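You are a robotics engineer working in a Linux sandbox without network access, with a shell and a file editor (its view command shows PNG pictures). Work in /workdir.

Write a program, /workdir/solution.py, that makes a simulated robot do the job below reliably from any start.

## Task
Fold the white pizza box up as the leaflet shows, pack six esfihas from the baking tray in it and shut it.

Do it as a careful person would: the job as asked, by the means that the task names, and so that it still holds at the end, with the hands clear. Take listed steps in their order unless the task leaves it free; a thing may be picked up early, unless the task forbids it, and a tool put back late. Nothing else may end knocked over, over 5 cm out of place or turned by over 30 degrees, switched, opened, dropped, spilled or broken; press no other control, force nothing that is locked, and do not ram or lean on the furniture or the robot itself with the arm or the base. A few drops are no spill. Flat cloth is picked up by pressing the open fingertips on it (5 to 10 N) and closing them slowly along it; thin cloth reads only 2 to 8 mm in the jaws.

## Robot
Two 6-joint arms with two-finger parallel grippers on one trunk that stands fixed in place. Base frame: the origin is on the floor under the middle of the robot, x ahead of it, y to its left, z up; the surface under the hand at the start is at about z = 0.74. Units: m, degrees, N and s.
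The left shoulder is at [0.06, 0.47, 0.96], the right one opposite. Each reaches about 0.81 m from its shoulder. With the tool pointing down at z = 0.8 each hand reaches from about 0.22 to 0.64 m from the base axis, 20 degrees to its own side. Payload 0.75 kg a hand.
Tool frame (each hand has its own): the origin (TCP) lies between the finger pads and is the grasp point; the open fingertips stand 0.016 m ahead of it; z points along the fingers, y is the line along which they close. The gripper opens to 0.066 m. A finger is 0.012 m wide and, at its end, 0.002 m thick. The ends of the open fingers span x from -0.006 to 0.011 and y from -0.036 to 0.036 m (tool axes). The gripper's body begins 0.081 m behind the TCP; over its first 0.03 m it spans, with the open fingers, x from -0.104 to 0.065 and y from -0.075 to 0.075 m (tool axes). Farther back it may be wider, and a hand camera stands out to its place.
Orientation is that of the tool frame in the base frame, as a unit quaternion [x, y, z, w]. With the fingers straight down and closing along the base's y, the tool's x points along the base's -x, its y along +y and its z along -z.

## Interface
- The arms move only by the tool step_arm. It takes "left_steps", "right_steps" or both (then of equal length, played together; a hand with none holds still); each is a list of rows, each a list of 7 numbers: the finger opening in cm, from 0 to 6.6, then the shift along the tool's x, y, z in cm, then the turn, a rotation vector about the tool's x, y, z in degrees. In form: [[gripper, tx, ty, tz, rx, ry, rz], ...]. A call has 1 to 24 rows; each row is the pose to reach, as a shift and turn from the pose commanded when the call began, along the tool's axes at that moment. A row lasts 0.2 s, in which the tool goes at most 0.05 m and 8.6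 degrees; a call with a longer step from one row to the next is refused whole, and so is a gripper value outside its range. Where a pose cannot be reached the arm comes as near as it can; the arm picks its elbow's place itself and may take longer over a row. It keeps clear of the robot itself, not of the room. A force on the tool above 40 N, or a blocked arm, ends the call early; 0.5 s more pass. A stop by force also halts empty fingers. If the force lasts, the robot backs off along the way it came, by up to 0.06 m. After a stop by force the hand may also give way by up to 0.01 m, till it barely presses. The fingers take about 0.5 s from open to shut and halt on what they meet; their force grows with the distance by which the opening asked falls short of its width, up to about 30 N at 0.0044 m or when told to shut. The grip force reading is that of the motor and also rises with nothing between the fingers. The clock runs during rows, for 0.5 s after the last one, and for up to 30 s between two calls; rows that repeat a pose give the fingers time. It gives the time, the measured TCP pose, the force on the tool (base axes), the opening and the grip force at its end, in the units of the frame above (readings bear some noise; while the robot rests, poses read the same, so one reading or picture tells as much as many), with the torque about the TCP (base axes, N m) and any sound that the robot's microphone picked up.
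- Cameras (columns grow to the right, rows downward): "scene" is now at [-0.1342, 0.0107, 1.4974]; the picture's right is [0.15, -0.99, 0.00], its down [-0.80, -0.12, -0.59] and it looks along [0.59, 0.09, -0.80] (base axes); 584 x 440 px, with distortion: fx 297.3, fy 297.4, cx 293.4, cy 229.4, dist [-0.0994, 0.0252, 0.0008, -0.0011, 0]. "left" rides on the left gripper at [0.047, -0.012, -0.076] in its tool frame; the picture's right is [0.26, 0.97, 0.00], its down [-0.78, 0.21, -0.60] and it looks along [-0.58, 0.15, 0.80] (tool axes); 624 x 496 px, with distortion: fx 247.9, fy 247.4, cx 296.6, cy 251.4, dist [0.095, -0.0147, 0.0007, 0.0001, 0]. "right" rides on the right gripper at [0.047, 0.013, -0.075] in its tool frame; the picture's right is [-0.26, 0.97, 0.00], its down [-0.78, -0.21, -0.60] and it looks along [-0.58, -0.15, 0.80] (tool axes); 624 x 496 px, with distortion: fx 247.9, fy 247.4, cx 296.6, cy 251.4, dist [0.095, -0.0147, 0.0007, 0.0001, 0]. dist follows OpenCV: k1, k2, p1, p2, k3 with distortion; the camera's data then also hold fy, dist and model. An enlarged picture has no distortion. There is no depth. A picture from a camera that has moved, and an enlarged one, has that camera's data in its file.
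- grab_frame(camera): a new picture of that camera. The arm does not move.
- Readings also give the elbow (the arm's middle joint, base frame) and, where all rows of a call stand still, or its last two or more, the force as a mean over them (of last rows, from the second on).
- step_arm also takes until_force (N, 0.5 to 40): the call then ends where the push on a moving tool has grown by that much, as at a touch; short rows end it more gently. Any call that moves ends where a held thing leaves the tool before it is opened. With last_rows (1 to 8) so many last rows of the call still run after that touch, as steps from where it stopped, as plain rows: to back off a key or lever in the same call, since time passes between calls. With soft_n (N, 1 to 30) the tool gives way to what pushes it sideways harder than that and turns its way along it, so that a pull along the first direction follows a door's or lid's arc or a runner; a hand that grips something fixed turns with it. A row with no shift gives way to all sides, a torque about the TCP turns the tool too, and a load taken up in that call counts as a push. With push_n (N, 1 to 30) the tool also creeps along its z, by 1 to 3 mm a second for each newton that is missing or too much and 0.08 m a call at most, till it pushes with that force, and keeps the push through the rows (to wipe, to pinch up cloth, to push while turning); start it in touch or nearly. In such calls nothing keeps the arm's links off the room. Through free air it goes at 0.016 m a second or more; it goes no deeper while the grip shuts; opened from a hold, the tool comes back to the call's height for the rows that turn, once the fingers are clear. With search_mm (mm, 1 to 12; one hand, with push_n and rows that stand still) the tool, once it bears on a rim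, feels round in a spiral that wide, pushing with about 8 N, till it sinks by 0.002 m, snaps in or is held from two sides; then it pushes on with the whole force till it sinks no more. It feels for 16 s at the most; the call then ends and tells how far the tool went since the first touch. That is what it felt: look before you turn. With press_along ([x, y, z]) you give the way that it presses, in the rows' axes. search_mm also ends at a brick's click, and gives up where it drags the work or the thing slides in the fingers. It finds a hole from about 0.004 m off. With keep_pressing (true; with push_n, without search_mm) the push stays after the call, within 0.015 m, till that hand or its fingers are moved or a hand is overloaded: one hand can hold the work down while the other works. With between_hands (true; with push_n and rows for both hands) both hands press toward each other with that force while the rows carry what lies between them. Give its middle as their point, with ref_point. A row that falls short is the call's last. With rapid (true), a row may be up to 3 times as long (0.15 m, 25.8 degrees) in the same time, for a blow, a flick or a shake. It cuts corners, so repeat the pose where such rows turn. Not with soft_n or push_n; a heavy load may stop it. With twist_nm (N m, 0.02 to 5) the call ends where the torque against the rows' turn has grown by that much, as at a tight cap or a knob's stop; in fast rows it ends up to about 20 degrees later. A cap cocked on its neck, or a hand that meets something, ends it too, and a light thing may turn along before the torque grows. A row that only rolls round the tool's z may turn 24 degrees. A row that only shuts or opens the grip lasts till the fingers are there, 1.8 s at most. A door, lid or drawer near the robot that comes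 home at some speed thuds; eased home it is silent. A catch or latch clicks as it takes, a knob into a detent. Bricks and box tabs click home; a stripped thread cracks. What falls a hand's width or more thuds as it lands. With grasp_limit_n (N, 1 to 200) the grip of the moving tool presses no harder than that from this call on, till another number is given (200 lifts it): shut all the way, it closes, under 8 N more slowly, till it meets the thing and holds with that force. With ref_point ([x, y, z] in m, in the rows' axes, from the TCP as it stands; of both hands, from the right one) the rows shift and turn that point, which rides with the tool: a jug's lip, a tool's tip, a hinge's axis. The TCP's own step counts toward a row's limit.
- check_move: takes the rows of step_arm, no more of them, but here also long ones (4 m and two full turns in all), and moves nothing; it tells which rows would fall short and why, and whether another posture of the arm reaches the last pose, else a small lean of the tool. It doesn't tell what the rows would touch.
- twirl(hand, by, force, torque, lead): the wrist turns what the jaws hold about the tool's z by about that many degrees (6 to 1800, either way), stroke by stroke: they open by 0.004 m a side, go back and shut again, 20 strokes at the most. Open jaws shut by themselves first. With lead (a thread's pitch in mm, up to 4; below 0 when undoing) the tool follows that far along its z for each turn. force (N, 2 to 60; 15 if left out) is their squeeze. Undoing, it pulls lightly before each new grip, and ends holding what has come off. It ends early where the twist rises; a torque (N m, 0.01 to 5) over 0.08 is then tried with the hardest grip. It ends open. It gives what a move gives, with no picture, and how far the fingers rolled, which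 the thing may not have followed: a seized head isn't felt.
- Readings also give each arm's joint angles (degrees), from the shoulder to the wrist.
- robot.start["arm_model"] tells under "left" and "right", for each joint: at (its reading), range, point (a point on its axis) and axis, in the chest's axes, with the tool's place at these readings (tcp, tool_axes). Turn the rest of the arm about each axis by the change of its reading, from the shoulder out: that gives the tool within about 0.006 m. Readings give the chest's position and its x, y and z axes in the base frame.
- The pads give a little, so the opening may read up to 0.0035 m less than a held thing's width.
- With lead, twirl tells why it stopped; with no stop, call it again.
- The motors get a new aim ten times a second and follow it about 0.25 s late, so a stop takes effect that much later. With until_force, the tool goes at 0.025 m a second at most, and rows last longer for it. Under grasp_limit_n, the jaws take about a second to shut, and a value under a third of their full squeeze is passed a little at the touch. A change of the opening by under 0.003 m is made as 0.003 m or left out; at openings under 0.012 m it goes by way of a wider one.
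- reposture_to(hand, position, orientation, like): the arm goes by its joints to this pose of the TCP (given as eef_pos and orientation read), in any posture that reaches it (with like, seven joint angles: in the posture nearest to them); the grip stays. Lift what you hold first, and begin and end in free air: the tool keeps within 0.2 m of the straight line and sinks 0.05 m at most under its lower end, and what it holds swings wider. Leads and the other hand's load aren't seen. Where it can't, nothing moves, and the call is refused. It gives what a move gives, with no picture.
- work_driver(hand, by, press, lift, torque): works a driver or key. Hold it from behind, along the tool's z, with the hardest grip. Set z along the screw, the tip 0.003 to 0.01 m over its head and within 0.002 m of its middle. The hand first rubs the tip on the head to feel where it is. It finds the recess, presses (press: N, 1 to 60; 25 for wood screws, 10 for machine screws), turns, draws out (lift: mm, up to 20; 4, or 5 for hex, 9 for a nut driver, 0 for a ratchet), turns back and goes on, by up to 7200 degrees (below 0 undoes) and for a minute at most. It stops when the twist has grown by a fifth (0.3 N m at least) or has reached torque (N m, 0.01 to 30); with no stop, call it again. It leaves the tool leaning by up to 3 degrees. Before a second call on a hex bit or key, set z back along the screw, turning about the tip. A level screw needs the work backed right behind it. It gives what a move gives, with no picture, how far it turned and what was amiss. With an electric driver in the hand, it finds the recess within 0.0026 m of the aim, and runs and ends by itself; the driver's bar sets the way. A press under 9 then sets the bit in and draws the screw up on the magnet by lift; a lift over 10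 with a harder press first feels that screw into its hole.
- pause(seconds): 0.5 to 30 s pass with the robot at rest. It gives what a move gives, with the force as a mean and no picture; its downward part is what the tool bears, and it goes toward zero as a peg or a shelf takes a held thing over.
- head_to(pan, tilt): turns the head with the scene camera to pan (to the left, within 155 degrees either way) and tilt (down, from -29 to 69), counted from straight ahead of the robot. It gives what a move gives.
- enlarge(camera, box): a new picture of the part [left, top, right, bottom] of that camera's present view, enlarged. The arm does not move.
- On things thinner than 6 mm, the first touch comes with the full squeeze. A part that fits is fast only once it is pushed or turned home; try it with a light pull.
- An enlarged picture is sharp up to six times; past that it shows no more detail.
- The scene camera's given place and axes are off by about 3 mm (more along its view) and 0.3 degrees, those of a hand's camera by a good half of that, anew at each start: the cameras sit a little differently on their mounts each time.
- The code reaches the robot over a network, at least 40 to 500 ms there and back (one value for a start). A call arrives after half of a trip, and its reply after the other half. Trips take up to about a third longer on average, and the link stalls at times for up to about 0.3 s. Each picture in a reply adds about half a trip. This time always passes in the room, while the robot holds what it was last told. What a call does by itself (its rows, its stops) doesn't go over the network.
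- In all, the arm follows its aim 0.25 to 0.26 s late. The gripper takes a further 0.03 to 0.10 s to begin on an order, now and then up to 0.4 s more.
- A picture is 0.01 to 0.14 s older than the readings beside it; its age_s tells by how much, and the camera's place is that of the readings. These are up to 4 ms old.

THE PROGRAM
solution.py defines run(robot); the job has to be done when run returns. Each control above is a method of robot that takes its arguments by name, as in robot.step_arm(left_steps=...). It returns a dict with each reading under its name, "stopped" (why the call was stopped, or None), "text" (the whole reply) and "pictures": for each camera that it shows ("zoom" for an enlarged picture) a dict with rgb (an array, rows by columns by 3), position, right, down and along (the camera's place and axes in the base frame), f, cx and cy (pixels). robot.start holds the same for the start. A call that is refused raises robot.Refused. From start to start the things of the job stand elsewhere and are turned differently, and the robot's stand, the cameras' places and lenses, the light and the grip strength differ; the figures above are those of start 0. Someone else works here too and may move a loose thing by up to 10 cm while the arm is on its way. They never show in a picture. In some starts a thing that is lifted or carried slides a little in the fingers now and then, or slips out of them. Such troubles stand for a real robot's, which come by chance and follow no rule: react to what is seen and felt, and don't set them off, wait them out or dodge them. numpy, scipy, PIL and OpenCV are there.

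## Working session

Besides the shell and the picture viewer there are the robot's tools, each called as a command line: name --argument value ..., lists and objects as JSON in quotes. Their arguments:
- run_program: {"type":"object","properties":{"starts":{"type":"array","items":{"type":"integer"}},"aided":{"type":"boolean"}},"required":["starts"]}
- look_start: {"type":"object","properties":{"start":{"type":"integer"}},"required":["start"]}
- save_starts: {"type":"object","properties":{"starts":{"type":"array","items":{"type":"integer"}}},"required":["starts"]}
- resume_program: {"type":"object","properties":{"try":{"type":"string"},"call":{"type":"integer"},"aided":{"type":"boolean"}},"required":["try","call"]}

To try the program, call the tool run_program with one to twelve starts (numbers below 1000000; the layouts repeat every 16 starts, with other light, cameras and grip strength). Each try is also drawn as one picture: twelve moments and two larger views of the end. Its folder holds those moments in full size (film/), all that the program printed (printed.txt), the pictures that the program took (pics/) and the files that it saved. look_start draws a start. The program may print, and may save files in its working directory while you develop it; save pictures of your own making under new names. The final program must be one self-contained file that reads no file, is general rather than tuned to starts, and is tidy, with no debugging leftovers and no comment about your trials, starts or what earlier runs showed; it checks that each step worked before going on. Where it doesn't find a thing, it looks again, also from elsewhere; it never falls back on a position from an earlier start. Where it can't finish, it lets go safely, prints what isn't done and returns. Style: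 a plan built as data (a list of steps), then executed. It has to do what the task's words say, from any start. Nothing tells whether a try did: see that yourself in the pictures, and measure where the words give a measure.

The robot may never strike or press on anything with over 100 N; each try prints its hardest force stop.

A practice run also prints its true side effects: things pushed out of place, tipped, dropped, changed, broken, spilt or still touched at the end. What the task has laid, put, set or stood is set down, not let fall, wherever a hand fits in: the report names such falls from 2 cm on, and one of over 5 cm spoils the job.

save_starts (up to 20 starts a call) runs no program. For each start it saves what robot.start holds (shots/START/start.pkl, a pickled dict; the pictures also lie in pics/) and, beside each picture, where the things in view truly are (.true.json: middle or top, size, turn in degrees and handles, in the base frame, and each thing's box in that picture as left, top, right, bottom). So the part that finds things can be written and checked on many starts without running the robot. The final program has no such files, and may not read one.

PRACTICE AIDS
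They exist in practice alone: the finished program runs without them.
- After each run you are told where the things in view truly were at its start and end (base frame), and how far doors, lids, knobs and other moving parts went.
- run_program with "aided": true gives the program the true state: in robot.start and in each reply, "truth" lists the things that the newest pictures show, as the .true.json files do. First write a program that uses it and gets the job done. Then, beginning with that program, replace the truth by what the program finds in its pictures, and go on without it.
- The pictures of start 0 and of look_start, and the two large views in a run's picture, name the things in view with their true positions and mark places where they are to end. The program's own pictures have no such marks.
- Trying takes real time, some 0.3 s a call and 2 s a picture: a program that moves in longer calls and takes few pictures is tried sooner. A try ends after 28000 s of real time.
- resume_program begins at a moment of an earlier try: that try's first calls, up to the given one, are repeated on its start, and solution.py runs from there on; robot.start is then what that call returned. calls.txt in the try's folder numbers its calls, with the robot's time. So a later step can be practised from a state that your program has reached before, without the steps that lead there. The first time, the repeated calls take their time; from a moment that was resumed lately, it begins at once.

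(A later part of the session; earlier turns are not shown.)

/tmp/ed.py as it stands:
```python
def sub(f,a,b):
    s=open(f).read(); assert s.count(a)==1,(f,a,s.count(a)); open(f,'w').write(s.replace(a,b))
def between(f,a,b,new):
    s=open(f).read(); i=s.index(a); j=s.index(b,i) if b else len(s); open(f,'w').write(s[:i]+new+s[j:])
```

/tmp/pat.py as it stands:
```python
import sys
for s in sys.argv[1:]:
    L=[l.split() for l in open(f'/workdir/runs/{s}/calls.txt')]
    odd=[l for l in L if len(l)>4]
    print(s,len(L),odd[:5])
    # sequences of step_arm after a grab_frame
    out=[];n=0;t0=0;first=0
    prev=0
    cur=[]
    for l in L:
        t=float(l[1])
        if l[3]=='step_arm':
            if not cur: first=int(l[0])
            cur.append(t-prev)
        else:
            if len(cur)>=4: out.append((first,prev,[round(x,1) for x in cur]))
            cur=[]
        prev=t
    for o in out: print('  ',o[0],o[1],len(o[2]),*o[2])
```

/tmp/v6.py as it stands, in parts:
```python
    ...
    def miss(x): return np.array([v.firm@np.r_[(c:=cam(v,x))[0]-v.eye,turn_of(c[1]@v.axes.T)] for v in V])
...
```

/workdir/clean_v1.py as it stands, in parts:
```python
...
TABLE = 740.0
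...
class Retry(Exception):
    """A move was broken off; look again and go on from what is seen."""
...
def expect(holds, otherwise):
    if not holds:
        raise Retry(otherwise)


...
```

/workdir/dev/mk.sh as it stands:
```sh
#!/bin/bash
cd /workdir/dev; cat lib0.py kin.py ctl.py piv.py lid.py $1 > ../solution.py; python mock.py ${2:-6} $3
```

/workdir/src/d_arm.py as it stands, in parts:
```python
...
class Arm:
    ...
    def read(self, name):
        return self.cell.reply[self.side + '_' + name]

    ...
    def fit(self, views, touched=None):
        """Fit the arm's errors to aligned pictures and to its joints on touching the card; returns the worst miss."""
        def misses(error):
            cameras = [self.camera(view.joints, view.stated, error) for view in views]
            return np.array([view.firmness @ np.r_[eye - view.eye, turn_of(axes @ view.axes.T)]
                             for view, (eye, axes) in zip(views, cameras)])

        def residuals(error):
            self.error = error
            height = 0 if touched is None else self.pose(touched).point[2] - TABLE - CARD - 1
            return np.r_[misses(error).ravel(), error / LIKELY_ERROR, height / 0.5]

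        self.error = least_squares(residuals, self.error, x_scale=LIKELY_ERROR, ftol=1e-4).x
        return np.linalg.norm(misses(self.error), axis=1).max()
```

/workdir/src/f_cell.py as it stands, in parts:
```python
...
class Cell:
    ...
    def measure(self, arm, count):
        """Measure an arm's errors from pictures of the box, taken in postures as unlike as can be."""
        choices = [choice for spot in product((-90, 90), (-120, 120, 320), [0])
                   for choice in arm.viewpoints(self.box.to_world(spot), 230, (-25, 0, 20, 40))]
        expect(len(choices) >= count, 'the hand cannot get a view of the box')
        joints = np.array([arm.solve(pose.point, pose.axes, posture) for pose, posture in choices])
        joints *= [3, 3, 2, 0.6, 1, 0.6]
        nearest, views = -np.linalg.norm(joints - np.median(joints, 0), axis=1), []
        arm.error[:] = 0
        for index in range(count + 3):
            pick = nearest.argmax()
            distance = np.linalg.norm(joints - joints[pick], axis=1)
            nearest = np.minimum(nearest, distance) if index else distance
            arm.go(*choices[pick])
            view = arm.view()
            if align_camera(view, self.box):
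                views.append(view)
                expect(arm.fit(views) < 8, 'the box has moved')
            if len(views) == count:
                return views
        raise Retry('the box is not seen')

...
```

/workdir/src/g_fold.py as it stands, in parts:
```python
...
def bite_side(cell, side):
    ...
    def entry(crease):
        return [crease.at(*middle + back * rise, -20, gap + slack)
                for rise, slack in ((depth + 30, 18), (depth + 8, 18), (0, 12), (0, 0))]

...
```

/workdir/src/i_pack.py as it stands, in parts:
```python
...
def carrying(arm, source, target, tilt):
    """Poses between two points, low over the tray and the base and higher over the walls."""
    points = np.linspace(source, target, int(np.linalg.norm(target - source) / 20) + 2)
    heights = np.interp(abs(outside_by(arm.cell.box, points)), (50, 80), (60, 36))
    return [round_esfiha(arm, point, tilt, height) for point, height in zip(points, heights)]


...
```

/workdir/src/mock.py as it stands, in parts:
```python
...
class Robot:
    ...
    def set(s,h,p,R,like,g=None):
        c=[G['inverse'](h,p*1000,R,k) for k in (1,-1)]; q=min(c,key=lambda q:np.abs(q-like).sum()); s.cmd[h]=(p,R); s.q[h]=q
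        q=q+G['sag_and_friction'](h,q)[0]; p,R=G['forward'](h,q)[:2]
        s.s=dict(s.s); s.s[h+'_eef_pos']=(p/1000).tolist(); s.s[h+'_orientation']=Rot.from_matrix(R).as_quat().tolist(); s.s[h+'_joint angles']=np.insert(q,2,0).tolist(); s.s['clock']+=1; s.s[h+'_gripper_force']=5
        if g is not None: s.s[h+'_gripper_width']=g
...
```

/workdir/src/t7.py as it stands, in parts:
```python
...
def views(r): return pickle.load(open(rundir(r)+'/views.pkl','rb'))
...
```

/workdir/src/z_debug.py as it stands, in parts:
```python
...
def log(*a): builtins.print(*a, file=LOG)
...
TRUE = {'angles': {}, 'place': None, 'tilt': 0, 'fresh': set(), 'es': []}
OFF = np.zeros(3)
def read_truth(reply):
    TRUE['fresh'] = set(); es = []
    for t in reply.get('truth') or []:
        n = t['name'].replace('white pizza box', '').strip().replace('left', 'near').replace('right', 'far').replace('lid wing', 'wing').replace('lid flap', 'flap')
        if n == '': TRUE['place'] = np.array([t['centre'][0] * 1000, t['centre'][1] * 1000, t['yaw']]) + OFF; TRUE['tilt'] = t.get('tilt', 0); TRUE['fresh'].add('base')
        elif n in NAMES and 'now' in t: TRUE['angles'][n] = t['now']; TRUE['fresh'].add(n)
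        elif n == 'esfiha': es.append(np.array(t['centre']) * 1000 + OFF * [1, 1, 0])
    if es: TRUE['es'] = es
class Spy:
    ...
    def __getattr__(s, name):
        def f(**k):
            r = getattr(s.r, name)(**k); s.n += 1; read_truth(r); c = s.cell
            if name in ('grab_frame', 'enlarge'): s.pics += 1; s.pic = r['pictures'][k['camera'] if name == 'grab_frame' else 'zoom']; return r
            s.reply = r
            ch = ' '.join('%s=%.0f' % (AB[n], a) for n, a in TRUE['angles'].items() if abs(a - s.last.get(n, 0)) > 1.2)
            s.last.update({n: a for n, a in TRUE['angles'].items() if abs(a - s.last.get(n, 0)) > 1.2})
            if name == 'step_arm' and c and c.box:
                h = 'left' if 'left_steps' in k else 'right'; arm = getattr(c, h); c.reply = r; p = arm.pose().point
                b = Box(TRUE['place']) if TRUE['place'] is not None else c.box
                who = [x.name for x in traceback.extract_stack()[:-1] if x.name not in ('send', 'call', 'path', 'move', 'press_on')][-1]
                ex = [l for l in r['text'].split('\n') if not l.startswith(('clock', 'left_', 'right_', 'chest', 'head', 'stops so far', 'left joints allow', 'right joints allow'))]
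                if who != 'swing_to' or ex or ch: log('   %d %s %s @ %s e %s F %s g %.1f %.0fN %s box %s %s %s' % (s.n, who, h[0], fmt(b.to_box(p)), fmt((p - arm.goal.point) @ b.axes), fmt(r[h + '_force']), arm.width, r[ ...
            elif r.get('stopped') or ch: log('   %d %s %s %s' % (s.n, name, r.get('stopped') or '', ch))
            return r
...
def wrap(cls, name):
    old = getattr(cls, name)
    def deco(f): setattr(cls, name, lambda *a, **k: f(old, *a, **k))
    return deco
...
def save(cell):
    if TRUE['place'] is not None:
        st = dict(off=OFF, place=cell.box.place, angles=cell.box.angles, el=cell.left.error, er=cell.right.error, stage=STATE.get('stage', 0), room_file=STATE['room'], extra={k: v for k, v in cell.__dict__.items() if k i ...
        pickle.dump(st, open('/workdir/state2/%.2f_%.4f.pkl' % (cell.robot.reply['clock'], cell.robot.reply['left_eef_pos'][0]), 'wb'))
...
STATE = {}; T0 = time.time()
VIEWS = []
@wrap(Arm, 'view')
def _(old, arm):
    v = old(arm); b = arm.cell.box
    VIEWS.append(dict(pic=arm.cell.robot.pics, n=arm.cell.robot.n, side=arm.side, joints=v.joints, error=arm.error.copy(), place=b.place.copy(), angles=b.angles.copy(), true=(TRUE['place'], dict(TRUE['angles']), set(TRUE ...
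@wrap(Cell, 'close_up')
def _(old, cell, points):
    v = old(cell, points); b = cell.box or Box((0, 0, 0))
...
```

View /tmp/m.png

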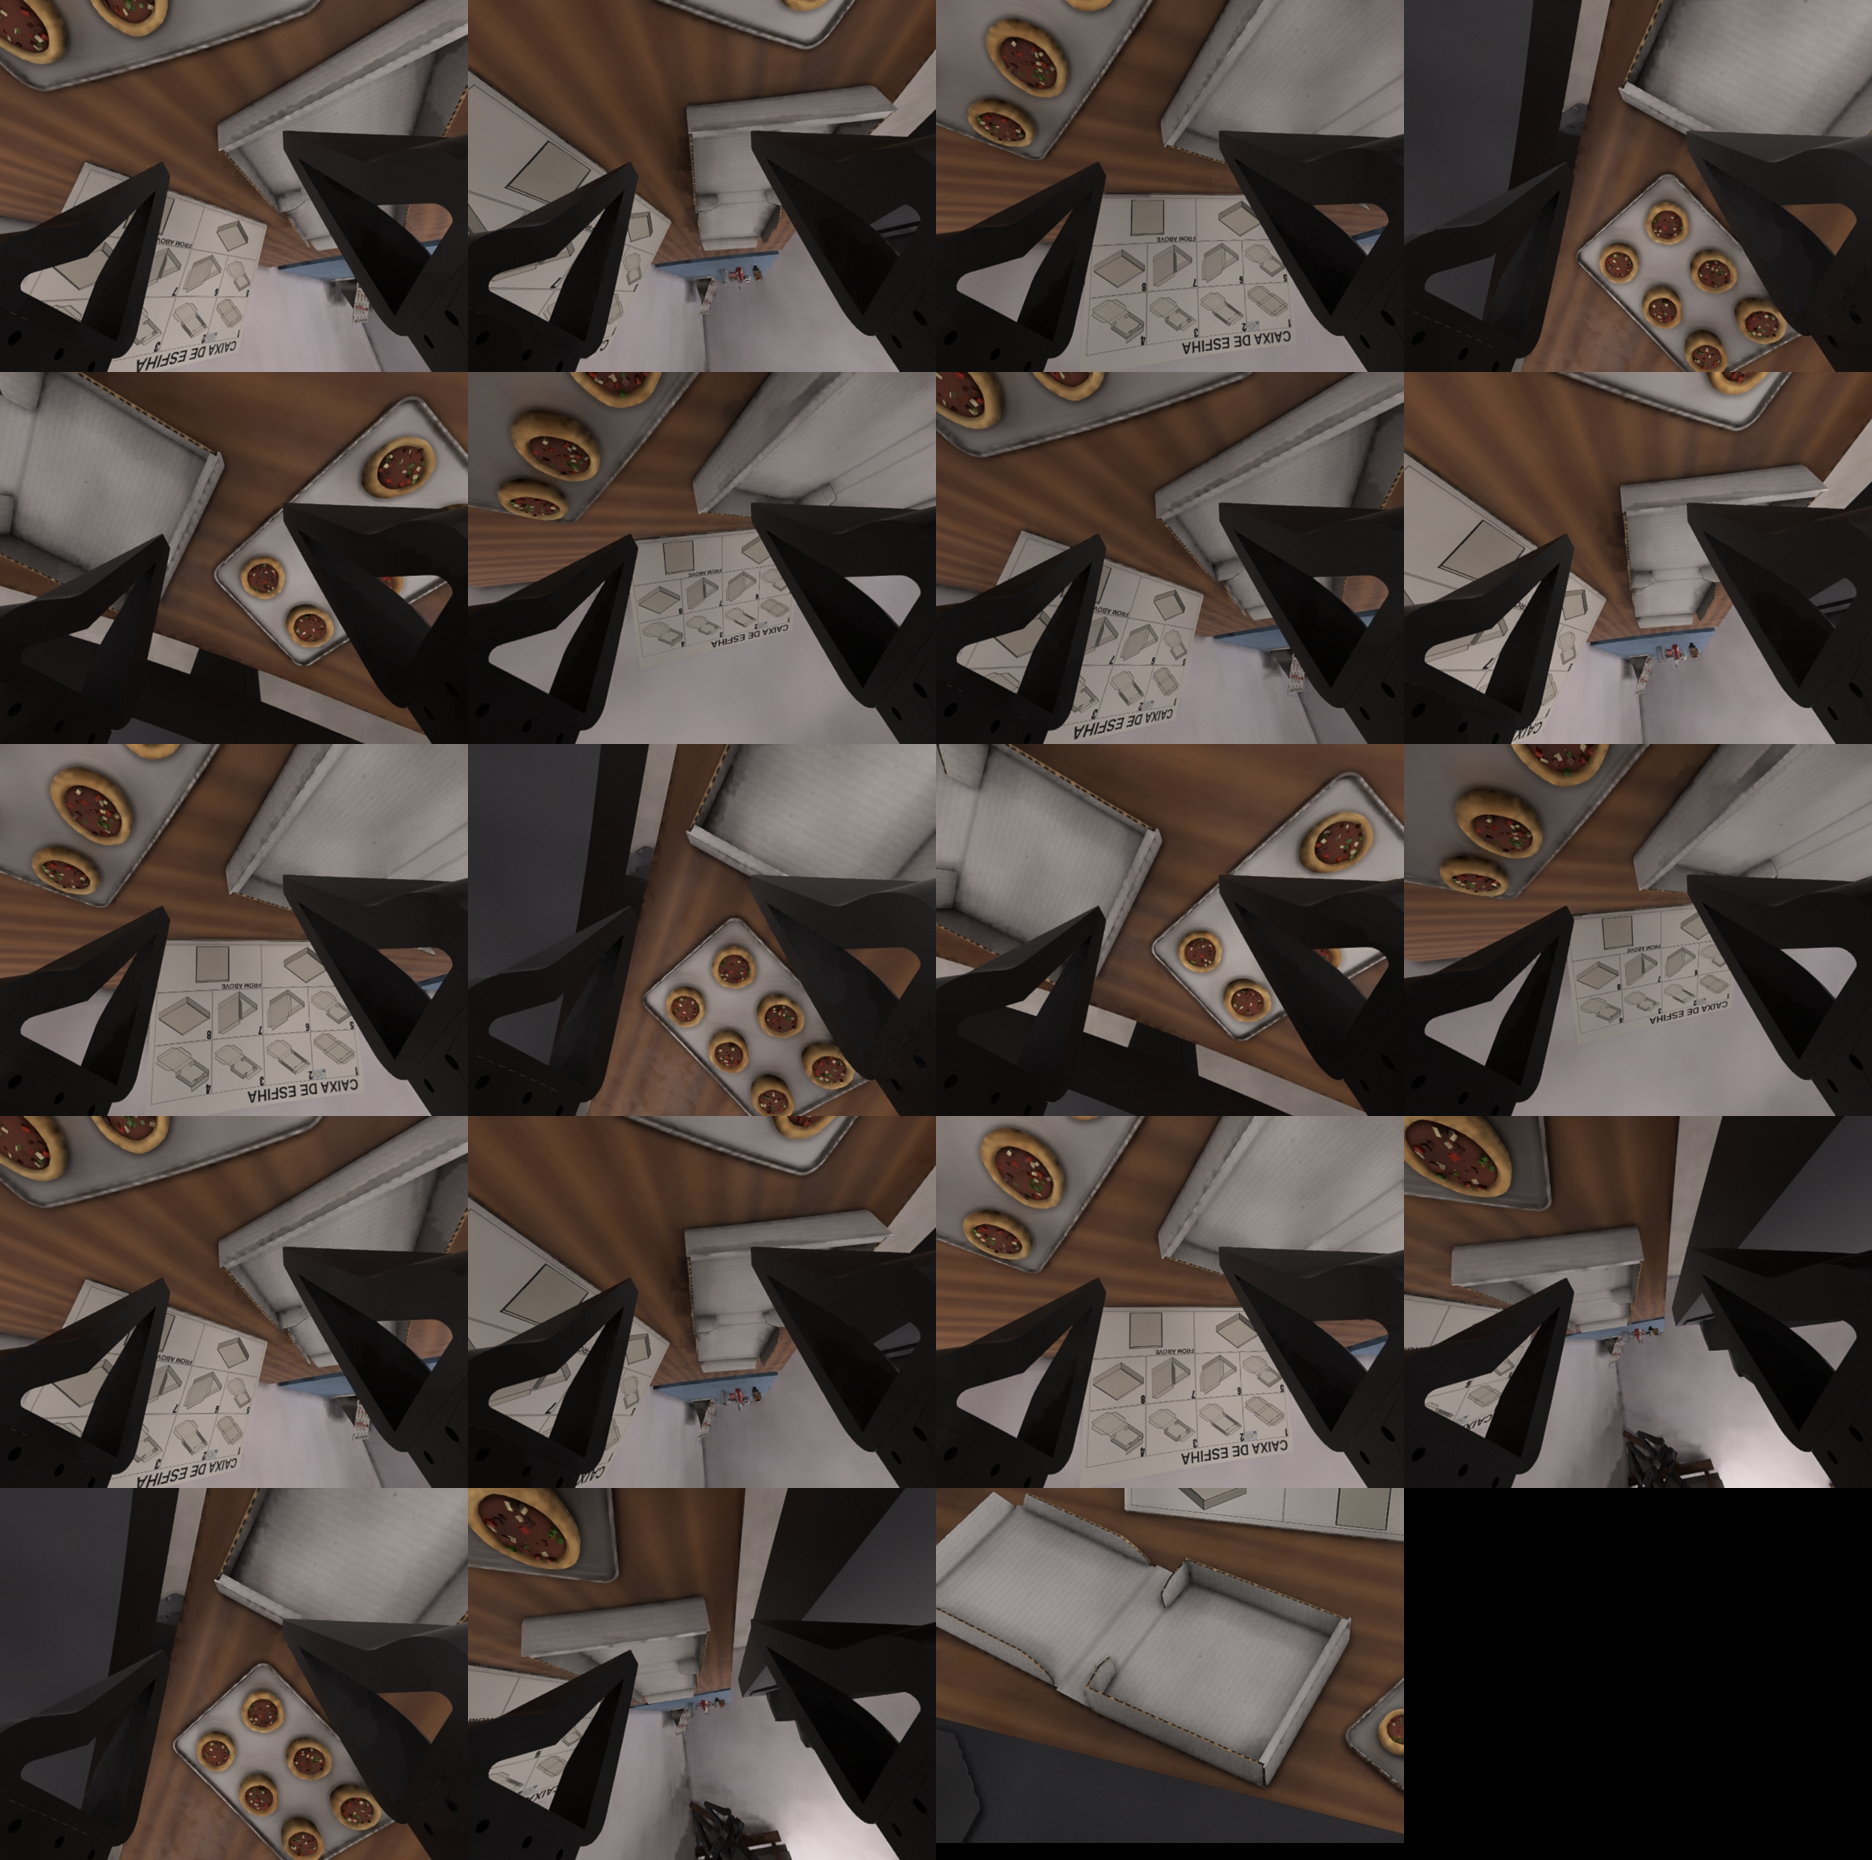

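```bash
cd /workdir; python - <<'E'
import glob,re,numpy as np,collections
mx=collections.defaultdict(list)
for f in sorted(glob.glob('/workdir/runs/123_*/log.txt')):
    step=None;rows=[]
    def flush():
        if step and step.startswith('draw_over') and rows: print(f[18:26],step[10:22].ljust(12),' '.join(rows))
    for l in open(f):
        if l.startswith('STEP'): flush(); step=' '.join(l.split()[1:4]); rows=[]
        m=re.match(r'\s+\d+ (\w+) ([lr]) @ (\S+) (\S+) (\S+) e (\S+) (\S+) (\S+) F (\S+) (\S+) (\S+) g',l)
        if m:
            F=np.linalg.norm([float(x) for x in m.groups()[8:11]]); mx[m.group(1)].append(F)
            if m.group(1)=='draw_over': rows.append('%.0f%s'%(F,'*' if 'stopped' in l else ''))
    flush()
for k,v in mx.items(): print(k,len(v),np.round(np.percentile(v,[50,90,99,100])))
E
```

```text
start14/ far side     2 20 15 16 28 22 4* 13 16 18 4
start14/ far side     3 27 13 14 24 12 4* 16 24 19 4
start14/ near side    4 26 26 30 22 22 5* 15 20 6 4
start14/ far wing     5 27 15 14 27 22 9 17 20 15 4
start14/ near wing    2 23 25 30 26 23 13 11 11 8 4
start16/ far side     3 23 15 15 27 12 13 10 18 4
start16/ far side     12 25 17 17 29 10 3* 18 19 17 5
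start16/ far side     6 24 17 16 31 6 14 15 17 5
start16/ near side    4 22 24 28 28 25 10 12 7 5
start16/ near side    3 24 25 29 26 12 18 18 7 4
start16/ far wing     3 18 14 16 29 21 8 16 17 15 4
start16/ near wing    2 25 26 31 26 24 10 9 9 7 4
start17/ far side     3 28 14 13 26 23 2* 16 16 21 4
start17/ near side    2 28 21 26 25 28 5* 19 27 8 4
start17/ far wing     4 24 14 19 34 19 3 15 14 14 4
start17/ near wing    3 27 28 25 28 22 9 9 9 6 5
start18/ far side     3 28 13 14 24 22 4* 13 1* 9 17 4
start18/ far side     3 27 13 11 24 10 2* 16 22 19 4
start18/ near side    3 22 26 31 23 11 8* 16 17 8 4
start18/ far wing     3 29 10 11 25 22 12 16 16 16 4
start18/ near wing    1 25 27 26 26 28 10 9 10 8 5
start19/ far side     3 21 14 21 1*
start19/ far side     4 27 13 25 27 4* 17 19 21 20 5
start19/ near side    4 27 29 26 24 13 6* 20 23 8 4
start19/ far wing     3 25 15 16 31 20 7 15 19 13 3
start19/ near wing    3 24 26 29 28 21 9 8 9 7 4
start20/ far side     1 24 14 23 32 20 15 15 13 4
start20/ near side    2 27 24 29 26 4* 13 21 24 8 4
start20/ far wing     3 26 13 16 28 22 9 16 18 14 5
start20/ near wing    3 28 25 26 28 25 12 9 11 7 5
start23/ far side     3 27 12 14 23 26 3* 16 16 18 5
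start23/ near side    4 22 31 23 27 4* 11 19 22 9 4
start23/ far wing     3 27 13 13 26 22 10 17 18 14 4
start23/ near wing    2 24 28 27 25 27 11 10 10 9 5
start24/ far side     2 25 15 11 28 21 14 15 16 4
start24/ near side    3 25 28 28 24 4* 14 20 21 8 4
start24/ far wing     3 27 13 13 29 17 7 16 18 15 4
start24/ near wing    3 27 24 26 28 25 13 10 12 8 4
start26/ far side     3 25 15 18 28 2* 11 3* 16 23 20 3
start26/ near side    2 26 26 27 26 25 7* 21 26 8 5
start26/ far wing     3 22 15 11 23 26 9 18 17 16 3
start26/ near wing    2 24 27 28 25 25 14 10 12 5 4
start27/ far side     3 26 15 14 27 12 15 21 17 5
start27/ near side    2 28 26 25 28 10 9* 22 24 9 5
start27/ far wing     2 23 14 14 26 23 10 18 20 17 4
start27/ near wing    3 26 25 30 25 24 11 10 11 7 4
start29/ far side     5 24 15 15 29 23 4* 12 13 16 6
start29/ far side     10 27 15 14 26 2* 10 14 22 19 4
start29/ near side    4 23 26 29 24 5* 6* 14 22 22 8 4
start29/ far wing     3 27 15 15 31 21 6 16 17 12 5
start29/ near wing    3 23 25 29 26 24 12 11 11 6 4
start6/l far side     3 24 15 15 28 22 12 14 13 4
start6/l near side    4 29 25 23 28 2* 11 18 20 7 4
start6/l far wing     2 27 16 19 34 16 5 13 16 12 4
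start6/l near wing    3 24 27 29 24 24 11 9 10 5 4
touch 301 [11. 24. 34. 39.]
start 12 [4. 5. 5. 5.]
fingers 868 [ 5. 15. 26. 31.]
pry 658 [15. 28. 32. 37.]
settle 640 [ 7. 12. 16. 30.]
move_box 432 [ 4. 10. 17. 28.]
slide_in 176 [ 8. 12. 23. 26.]
bite_side 50 [12. 20. 25. 26.]
release 180 [ 5.  8. 11. 12.]
draw_over 594 [15. 27. 31. 34.]
roll_ear 358 [ 6. 13. 18. 19.]
rock 168 [ 7. 18. 26. 28.]
raise_strip 70 [ 7.  9. 10. 10.]
raise_wall 60 [6. 8. 9. 9.]
pinch_and_roll 72 [ 6. 18. 21. 21.]
crease_top 36 [5. 7. 7. 7.]
roll_strip 72 [ 7. 12. 17. 17.]
clamp_strip 111 [ 7. 18. 22. 23.]
press_strip 60 [14. 24. 28. 28.]
bend_tab 74 [10. 14. 21. 30.]
pick_up 163 [ 4. 12. 17. 17.]
come_down 476 [ 6. 14. 18. 21.]
pack_esfiha 85 [10. 13. 14. 14.]
set_down 79 [4. 5. 6. 7.]
lift_lid 71 [ 7. 23. 26. 26.]
hold_front 36 [ 9. 14. 16. 17.]
bear 12 [5. 6. 6. 6.]
guide_flap 12 [7. 8. 9. 9.]
lower_lid 97 [13. 19. 23. 25.]
pivot 38 [ 6. 10. 17. 17.]
shut_lid 48 [ 8. 15. 19. 20.]
let_go 10 [ 7. 11. 13. 14.]
swing_to 7 [4. 5. 5. 5.]
```

```bash
cd /workdir; grep -H -B3 -A2 "again: the box has moved\|RETRY the box has moved" runs/1[0-2]*/log.txt runs/09[4-9]*/log.txt 2>/dev/null | cut -c6-190 | head -60; echo; grep -c "esfiha has moved" runs/1*/log.txt | grep -v ":0"; python /tmp/pat.py 127_start103 | awk '{print $1,$2,$3}' | tr '\n' ';' | cut -c1-1200
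```

```text
103_start1/log.txt-   418 fingers l @ 98 -10 79 e 2 -3 7 F -1 0 2 g 65.9 0N  box 359 250 -7  
103_start1/log.txt-   419 swing_to l @ 108 -12 320 e 2 1 -7 F 2 -1 -1 g 65.9 0N l=49 box 359 250 -7  
103_start1/log.txt- LOOK 421 pic 73 t 1929 place 355 250 -7 d -3.8 0.8 -0.6  BAD wt 88/92 l 53/49
103_start1/log.txt:again: the box has moved
103_start1/log.txt- LOOK 423 pic 74 t 1930 place 355 251 -7 d -3.9 1.7 -0.5  BAD wt 88/92 fs 87/90 l 53/49
103_start1/log.txt-STEP shut_lid call 423 real 615

105_start0/log.txt- confirm left False 468 pic 83 t 920 place 395 445 2 d 1.6 4.8 0.3  BAD wt 20/27 iw -4/5 ns 75/79
105_start0/log.txt-   469 fingers l @ 3 -164 99 e 0 1 3 F -4 3 1 g 65.7 0N  box 393 440 1  
105_start0/log.txt- LOOK 472 pic 84 t 925 place 395 439 2 d 1.5 -0.9 0.2  BAD wt 20/27 iw -4/5 ns 75/79
105_start0/log.txt:again: the box has moved
105_start0/log.txt- LOOK 474 pic 85 t 928 place 394 439 2 d 1.1 -1.3 0.1  BAD wt 20/27 iw -4/5 ns 75/79
105_start0/log.txt-STEP crease_top call 474 real 808

105_start0/log.txt-STEP draw_over far wing call 687 real 1195
105_start0/log.txt- confirm left False 690 pic 140 t 1341 place 333 519 -5 d 5.8 -1.8 0.9  
105_start0/log.txt- LOOK 697 pic 143 t 1353 place 329 522 -5 d 2.0 1.1 0.5  
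105_start0/log.txt:again: the box has moved
105_start0/log.txt- LOOK 699 pic 144 t 1358 place 330 518 -5 d 2.6 -2.8 0.7  BAD fw 94/89
105_start0/log.txt-STEP draw_over far wing call 699 real 1211
105_start0/log.txt- confirm left False 702 pic 145 t 1362 place 330 518 -5 d 2.6 -2.8 0.7  
105_start0/log.txt- LOOK 710 pic 148 t 1374 place 330 521 -5 d 2.3 0.4 0.6  
105_start0/log.txt:again: the box has moved
105_start0/log.txt- LOOK 712 pic 149 t 1380 place 330 518 -5 d 2.2 -2.8 0.7  BAD fw 94/89
105_start0/log.txt-STEP draw_over far wing call 712 real 1226
105_start0/log.txt- confirm left False 715 pic 150 t 1383 place 330 518 -5 d 2.2 -2.8 0.7  
105_start0/log.txt- LOOK 722 pic 153 t 1395 place 331 522 -5 d 3.2 0.6 0.7  
105_start0/log.txt:again: the box has moved
105_start0/log.txt- LOOK 724 pic 154 t 1400 place 329 518 -5 d 2.1 -2.9 0.7  BAD fw 94/89
105_start0/log.txt-STEP draw_over far wing call 724 real 1241
105_start0/log.txt- confirm left False 727 pic 155 t 1404 place 329 518 -5 d 2.1 -2.9 0.7  
105_start0/log.txt- LOOK 734 pic 158 t 1416 place 330 521 -5 d 2.8 0.4 0.7  
105_start0/log.txt:again: the box has moved
105_start0/log.txt- LOOK 736 pic 159 t 1421 place 330 518 -5 d 2.7 -2.7 0.7  BAD fw 93/89
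105_start0/log.txt-not done: fold the wings and the flap in; pack six esfihas; shut the lid

105_start10/log.txt- confirm left False 119 pic 23 t 212 place 421 229 11 d -3.1 -5.8 -1.3  BAD fbe 14/6 fs 54/70
105_start10/log.txt-   120 fingers l @ 127 27 70 e -1 -1 6 F -7 2 2 g 65.8 0N  box 424 235 13  
105_start10/log.txt- LOOK 123 pic 24 t 216 place 415 230 12 d -8.8 -4.4 -0.9  BAD fbe 14/6 fs 54/70
105_start10/log.txt:again: the box has moved
105_start10/log.txt- LOOK 125 pic 25 t 218 place 423 234 12 d -0.9 -0.4 -0.8  BAD fbe 14/6 fs 54/70
105_start10/log.txt-STEP bite_side far side call 125 real 188
105_start10/log.txt- confirm left False 128 pic 26 t 221 place 423 234 12 d -0.9 -0.4 -0.8  BAD fbe 14/6 fs 54/70
105_start10/log.txt-   129 fingers l @ 131 33 72 e -0 0 8 F -10 2 2 g 65.6 0N  box 424 235 13  
105_start10/log.txt- LOOK 132 pic 27 t 224 place 418 231 12 d -6.4 -3.7 -0.9  BAD fbe 14/6 fs 54/70
105_start10/log.txt:again: the box has moved
105_start10/log.txt- LOOK 134 pic 28 t 226 place 419 234 13 d -5.2 -0.7 0.4  BAD fbe 14/6 fs 57/70
105_start10/log.txt-STEP bite_side far side call 134 real 195

105_start10/log.txt- confirm left False 153 pic 32 t 258 place 415 226 12 d -5.0 -8.8 -0.3  BAD fbe 14/4 fs 48/73
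105_start10/log.txt-   154 fingers l @ 127 26 68 e 0 -1 6 F -12 3 0 g 66.0 0N  box 420 235 13  
105_start10/log.txt- LOOK 157 pic 33 t 262 place 410 226 13 d -10.2 -8.4 -0.1  BAD fbe 14/4 fs 48/73
105_start10/log.txt:again: the box has moved
105_start10/log.txt- LOOK 159 pic 34 t 264 place 419 235 13 d -1.1 0.3 0.1  BAD fbe 14/4 fs 48/73
105_start10/log.txt-STEP bite_side far side call 159 real 230
105_start10/log.txt- confirm left False 162 pic 35 t 267 place 419 235 13 d -1.1 0.3 0.1  BAD fbe 14/4 fs 48/73
105_start10/log.txt-   163 fingers l @ 133 36 70 e 1 1 8 F -6 2 2 g 66.0 0N  box 420 235 13  
105_start10/log.txt- LOOK 166 pic 36 t 271 place 408 227 14 d -12.2 -7.4 0.9  BAD fbe 14/4 fs 48/73
105_start10/log.txt:again: the box has moved
105_start10/log.txt- LOOK 168 pic 37 t 273 place 411 235 15 d -8.6 0.2 2.4  BAD fbe 14/4 fs 48/73 nfe -3/1

runs/102_start1/log.txt:1
runs/103_start1/log.txt:1
runs/104_start1/log.txt:1
runs/106_start0/log.txt:1
runs/110_start1/log.txt:1
runs/116_start12/log.txt:1
runs/123_start16/log.txt:1
runs/123_start18/log.txt:1
runs/123_start20/log.txt:1
runs/123_start23/log.txt:1
127_start103 1126 [];32 61.9 6;45 89.3 12;66 125.8 10;85 154.7 7;99 185.0 13;121 222.7 14;144 253.4 10;163 290.3 17;189 317.3 7;203 344.6 13;225 372.0 7;239 398.5 16;264 434.5 12;285 465.1 12;306 497.6 13;328 530.1 12;349 561.9 13;371 593.7 9;389 626.1 9;407 650.6 8;424 684.4 9;443 719.9 9;463 752.0 8;482 780.9 7;496 801.3 9;514 827.8 7;528 852.4 12;549 884.2 11;569 914.0 8;586 966.1 21;616 991.0 7;630 1011.3 9;648 1040.3 7;662 1062.6 10;681 1094.1 7;695 1122.0 14;718 1152.8 7;732 1175.3 11;752 1213.7 14;775 1243.6 7;789 1264.3 9;808 1298.1 7;875 1405.6 8;885 1418.2 10;907 1440.4 6;915 1451.0 7;934 1475.4 8;944 1486.2 8;964 1513.0 10;976 1523.6 8;996 1545.3 6;1004 1554.6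 7;1024 1577.7 7;1033 1589.8 9;1054 1613.5 9;1065 1625.1 10;1089 1693.9 31;
```

```bash
cd /workdir; ls runs/127_start97/pics | grep png | sort -n | awk -F_ '$1>1000 && $1<1160' | tr '\n' ' '; python - <<'E'
from PIL import Image
import glob,os
d='/workdir/runs/127_start97/pics/'
fs=[]
for n in (1017,1049,1080,1114,1147): fs+=[f'{n-1}_zoom']
fs+=[f'{n}_left' for n in (1017,1049,1080,1114,1147)]
W=Image.new('RGB',(5*380,300+380))
for k,f in enumerate(fs):
    im=Image.open(d+f+'.png')
    if 'zoom' in f: im=im.crop((250,100,584,440)).resize((380,380)); W.paste(im,(380*(k%5),0))
    else: im=im.resize((380,300)); W.paste(im,(380*(k%5),380))
W.save('/tmp/m.png')
E
```

```text
1001_zoom.png 1002_zoom.png 1006_left.png 1016_zoom.png 1017_left.png 1028_left.png 1029_zoom.png 1032_scene.png 1033_zoom.png 1034_zoom.png 1038_left.png 1048_zoom.png 1049_left.png 1059_left.png 1060_zoom.png 1063_scene.png 1064_zoom.png 1065_zoom.png 1069_left.png 1079_zoom.png 1080_left.png 1092_left.png 1093_zoom.png 1096_scene.png 1097_zoom.png 1098_zoom.png 1102_left.png 1113_zoom.png 1114_left.png 1126_left.png 1127_zoom.png 1130_scene.png 1131_zoom.png 1132_zoom.png 1136_left.png 1146_zoom.png 1147_left.png 1158_left.png 1159_zoom.png 
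```

View /tmp/m.png

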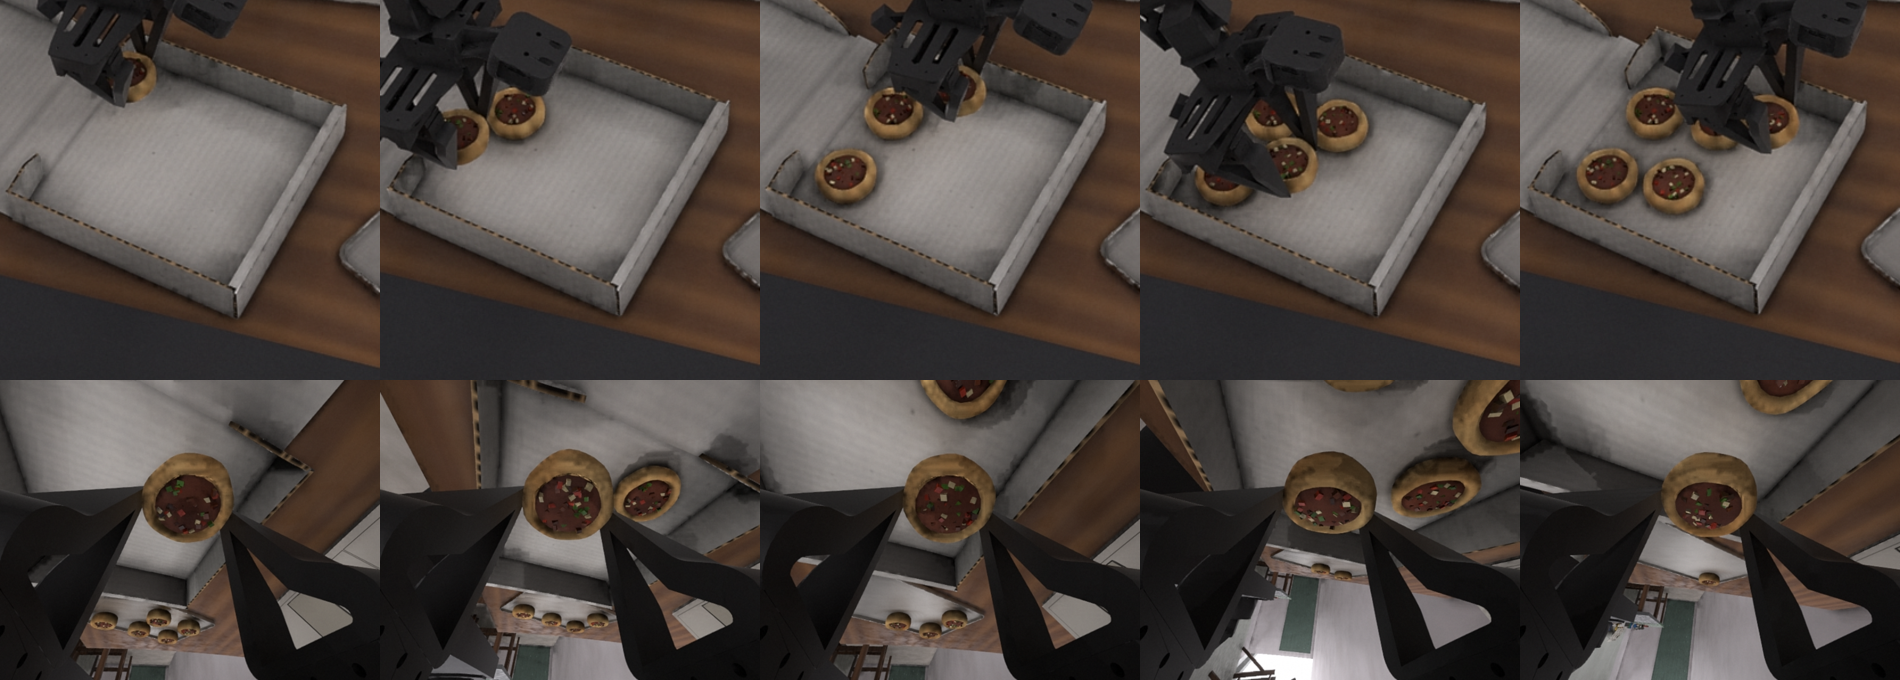

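```bash
cd /workdir; cp -r src src_bak_v1
python - <<'E'
exec(open('/tmp/ed.py').read())
sub('src/g_fold.py',"(depth + 8, 18), (0, 12), (0, 0))]","(depth + 8, 18), (5, 12), (2, 0))]")
sub('src/i_pack.py',"(50, 80), (60, 36))","(40, 80), (68, 36))")
sub('src/d_arm.py','''on touching the card; returns the worst miss."""''','''on touching the card; returns their misses."""''')
sub('src/d_arm.py',"return np.linalg.norm(misses(self.error), axis=1).max()","return np.linalg.norm(misses(self.error), axis=1)")
sub('src/f_cell.py',"for index in range(count + 3):","for index in range(count + 4):")
sub('src/f_cell.py','''                expect(arm.fit(views) < 8, 'the box has moved')
''','''                misses = arm.fit(views)
                if misses.max() > 8:
                    del views[misses.argmax()]
                    arm.fit(views)
''')
sub('src/f_cell.py','''                return views
        raise Retry('the box is not seen')''','''                return views
        raise Retry('the pictures of the box do not agree')''')
sub('src/z_debug.py',"es.append(np.array(t['centre']) * 1000 + OFF * [1, 1, 0])","es.append(np.array(t['centre']) * 1000 + OFF * [1, 1, 0]); TRUE['held'] = (t.get('tilt'), round(t['foot_top_z'][0] * 1000 - TABLE)) if t['centre'][2] > 0.762 else TRUE.get('held')")
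sub('src/z_debug.py',"TRUE['fresh'] = set(); es = []","TRUE['fresh'] = set(); es = []; TRUE['held'] = None")
sub('src/z_debug.py',"TRUE['tilt'] or '', str(ex)","TRUE['tilt'] or '', ('HELD %s %s ' % TRUE['held'] if TRUE['held'] else '') + str(ex)")
sub('src/z_debug.py',"VIEWS = []\n","""VIEWS = []
@wrap(Arm, 'fit')
def _(old, arm, *a, **k):
    m = old(arm, *a, **k)
    if m.max() > 5: log(' FIT', arm.side, m)
    return m
""")
E
grep -n "str(ex)" src/z_debug.py | cut -c1-600; cat mk.sh src/mk.sh 2>/dev/null
```

```text
37:                if who != 'swing_to' or ex or ch: log('   %d %s %s @ %s e %s F %s g %.1f %.0fN %s box %s %s %s' % (s.n, who, h[0], fmt(b.to_box(p)), fmt((p - arm.goal.point) @ b.axes), fmt(r[h + '_force']), arm.width, r[h + '_gripper_force'], ch, fmt(b.place), TRUE['tilt'] or '', ('HELD %s %s ' % TRUE['held'] if TRUE['held'] else '') + str(ex)[:130] if ex else ''))
#!/bin/bash
# mk.sh [extra files]: builds solution.py from the parts, plus extras (debug)
cd /workdir/src; cat [a-r]_*.py "$@" > ../solution.py; python -c "compile(open('../solution.py').read(),'s','exec')"
```

```bash
cd /workdir; python - <<'E'
exec(open('/tmp/ed.py').read())
sub('src/z_debug.py',"+ str(ex)[:130] if ex else ''))","+ (str(ex)[:130] if ex else '')))")
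E
cd src; ./mk.sh z_debug.py; cd ..; tail -3 solution.py | cut -c1-100
```

```text
    pickle.dump(SEEN, open('seen.pkl', 'wb')); pickle.dump(VIEWS, open('views.pkl', 'wb')); b = spy.
    builtins.print(end, 'calls', spy.n, 'real %.0f' % (time.time() - t0), ' '.join('%s=%.0f' % (AB[n
    if not CFG.get('keep_view'): robot.head_to(pan=150, tilt=-25); robot.grab_frame(camera='scene')
```

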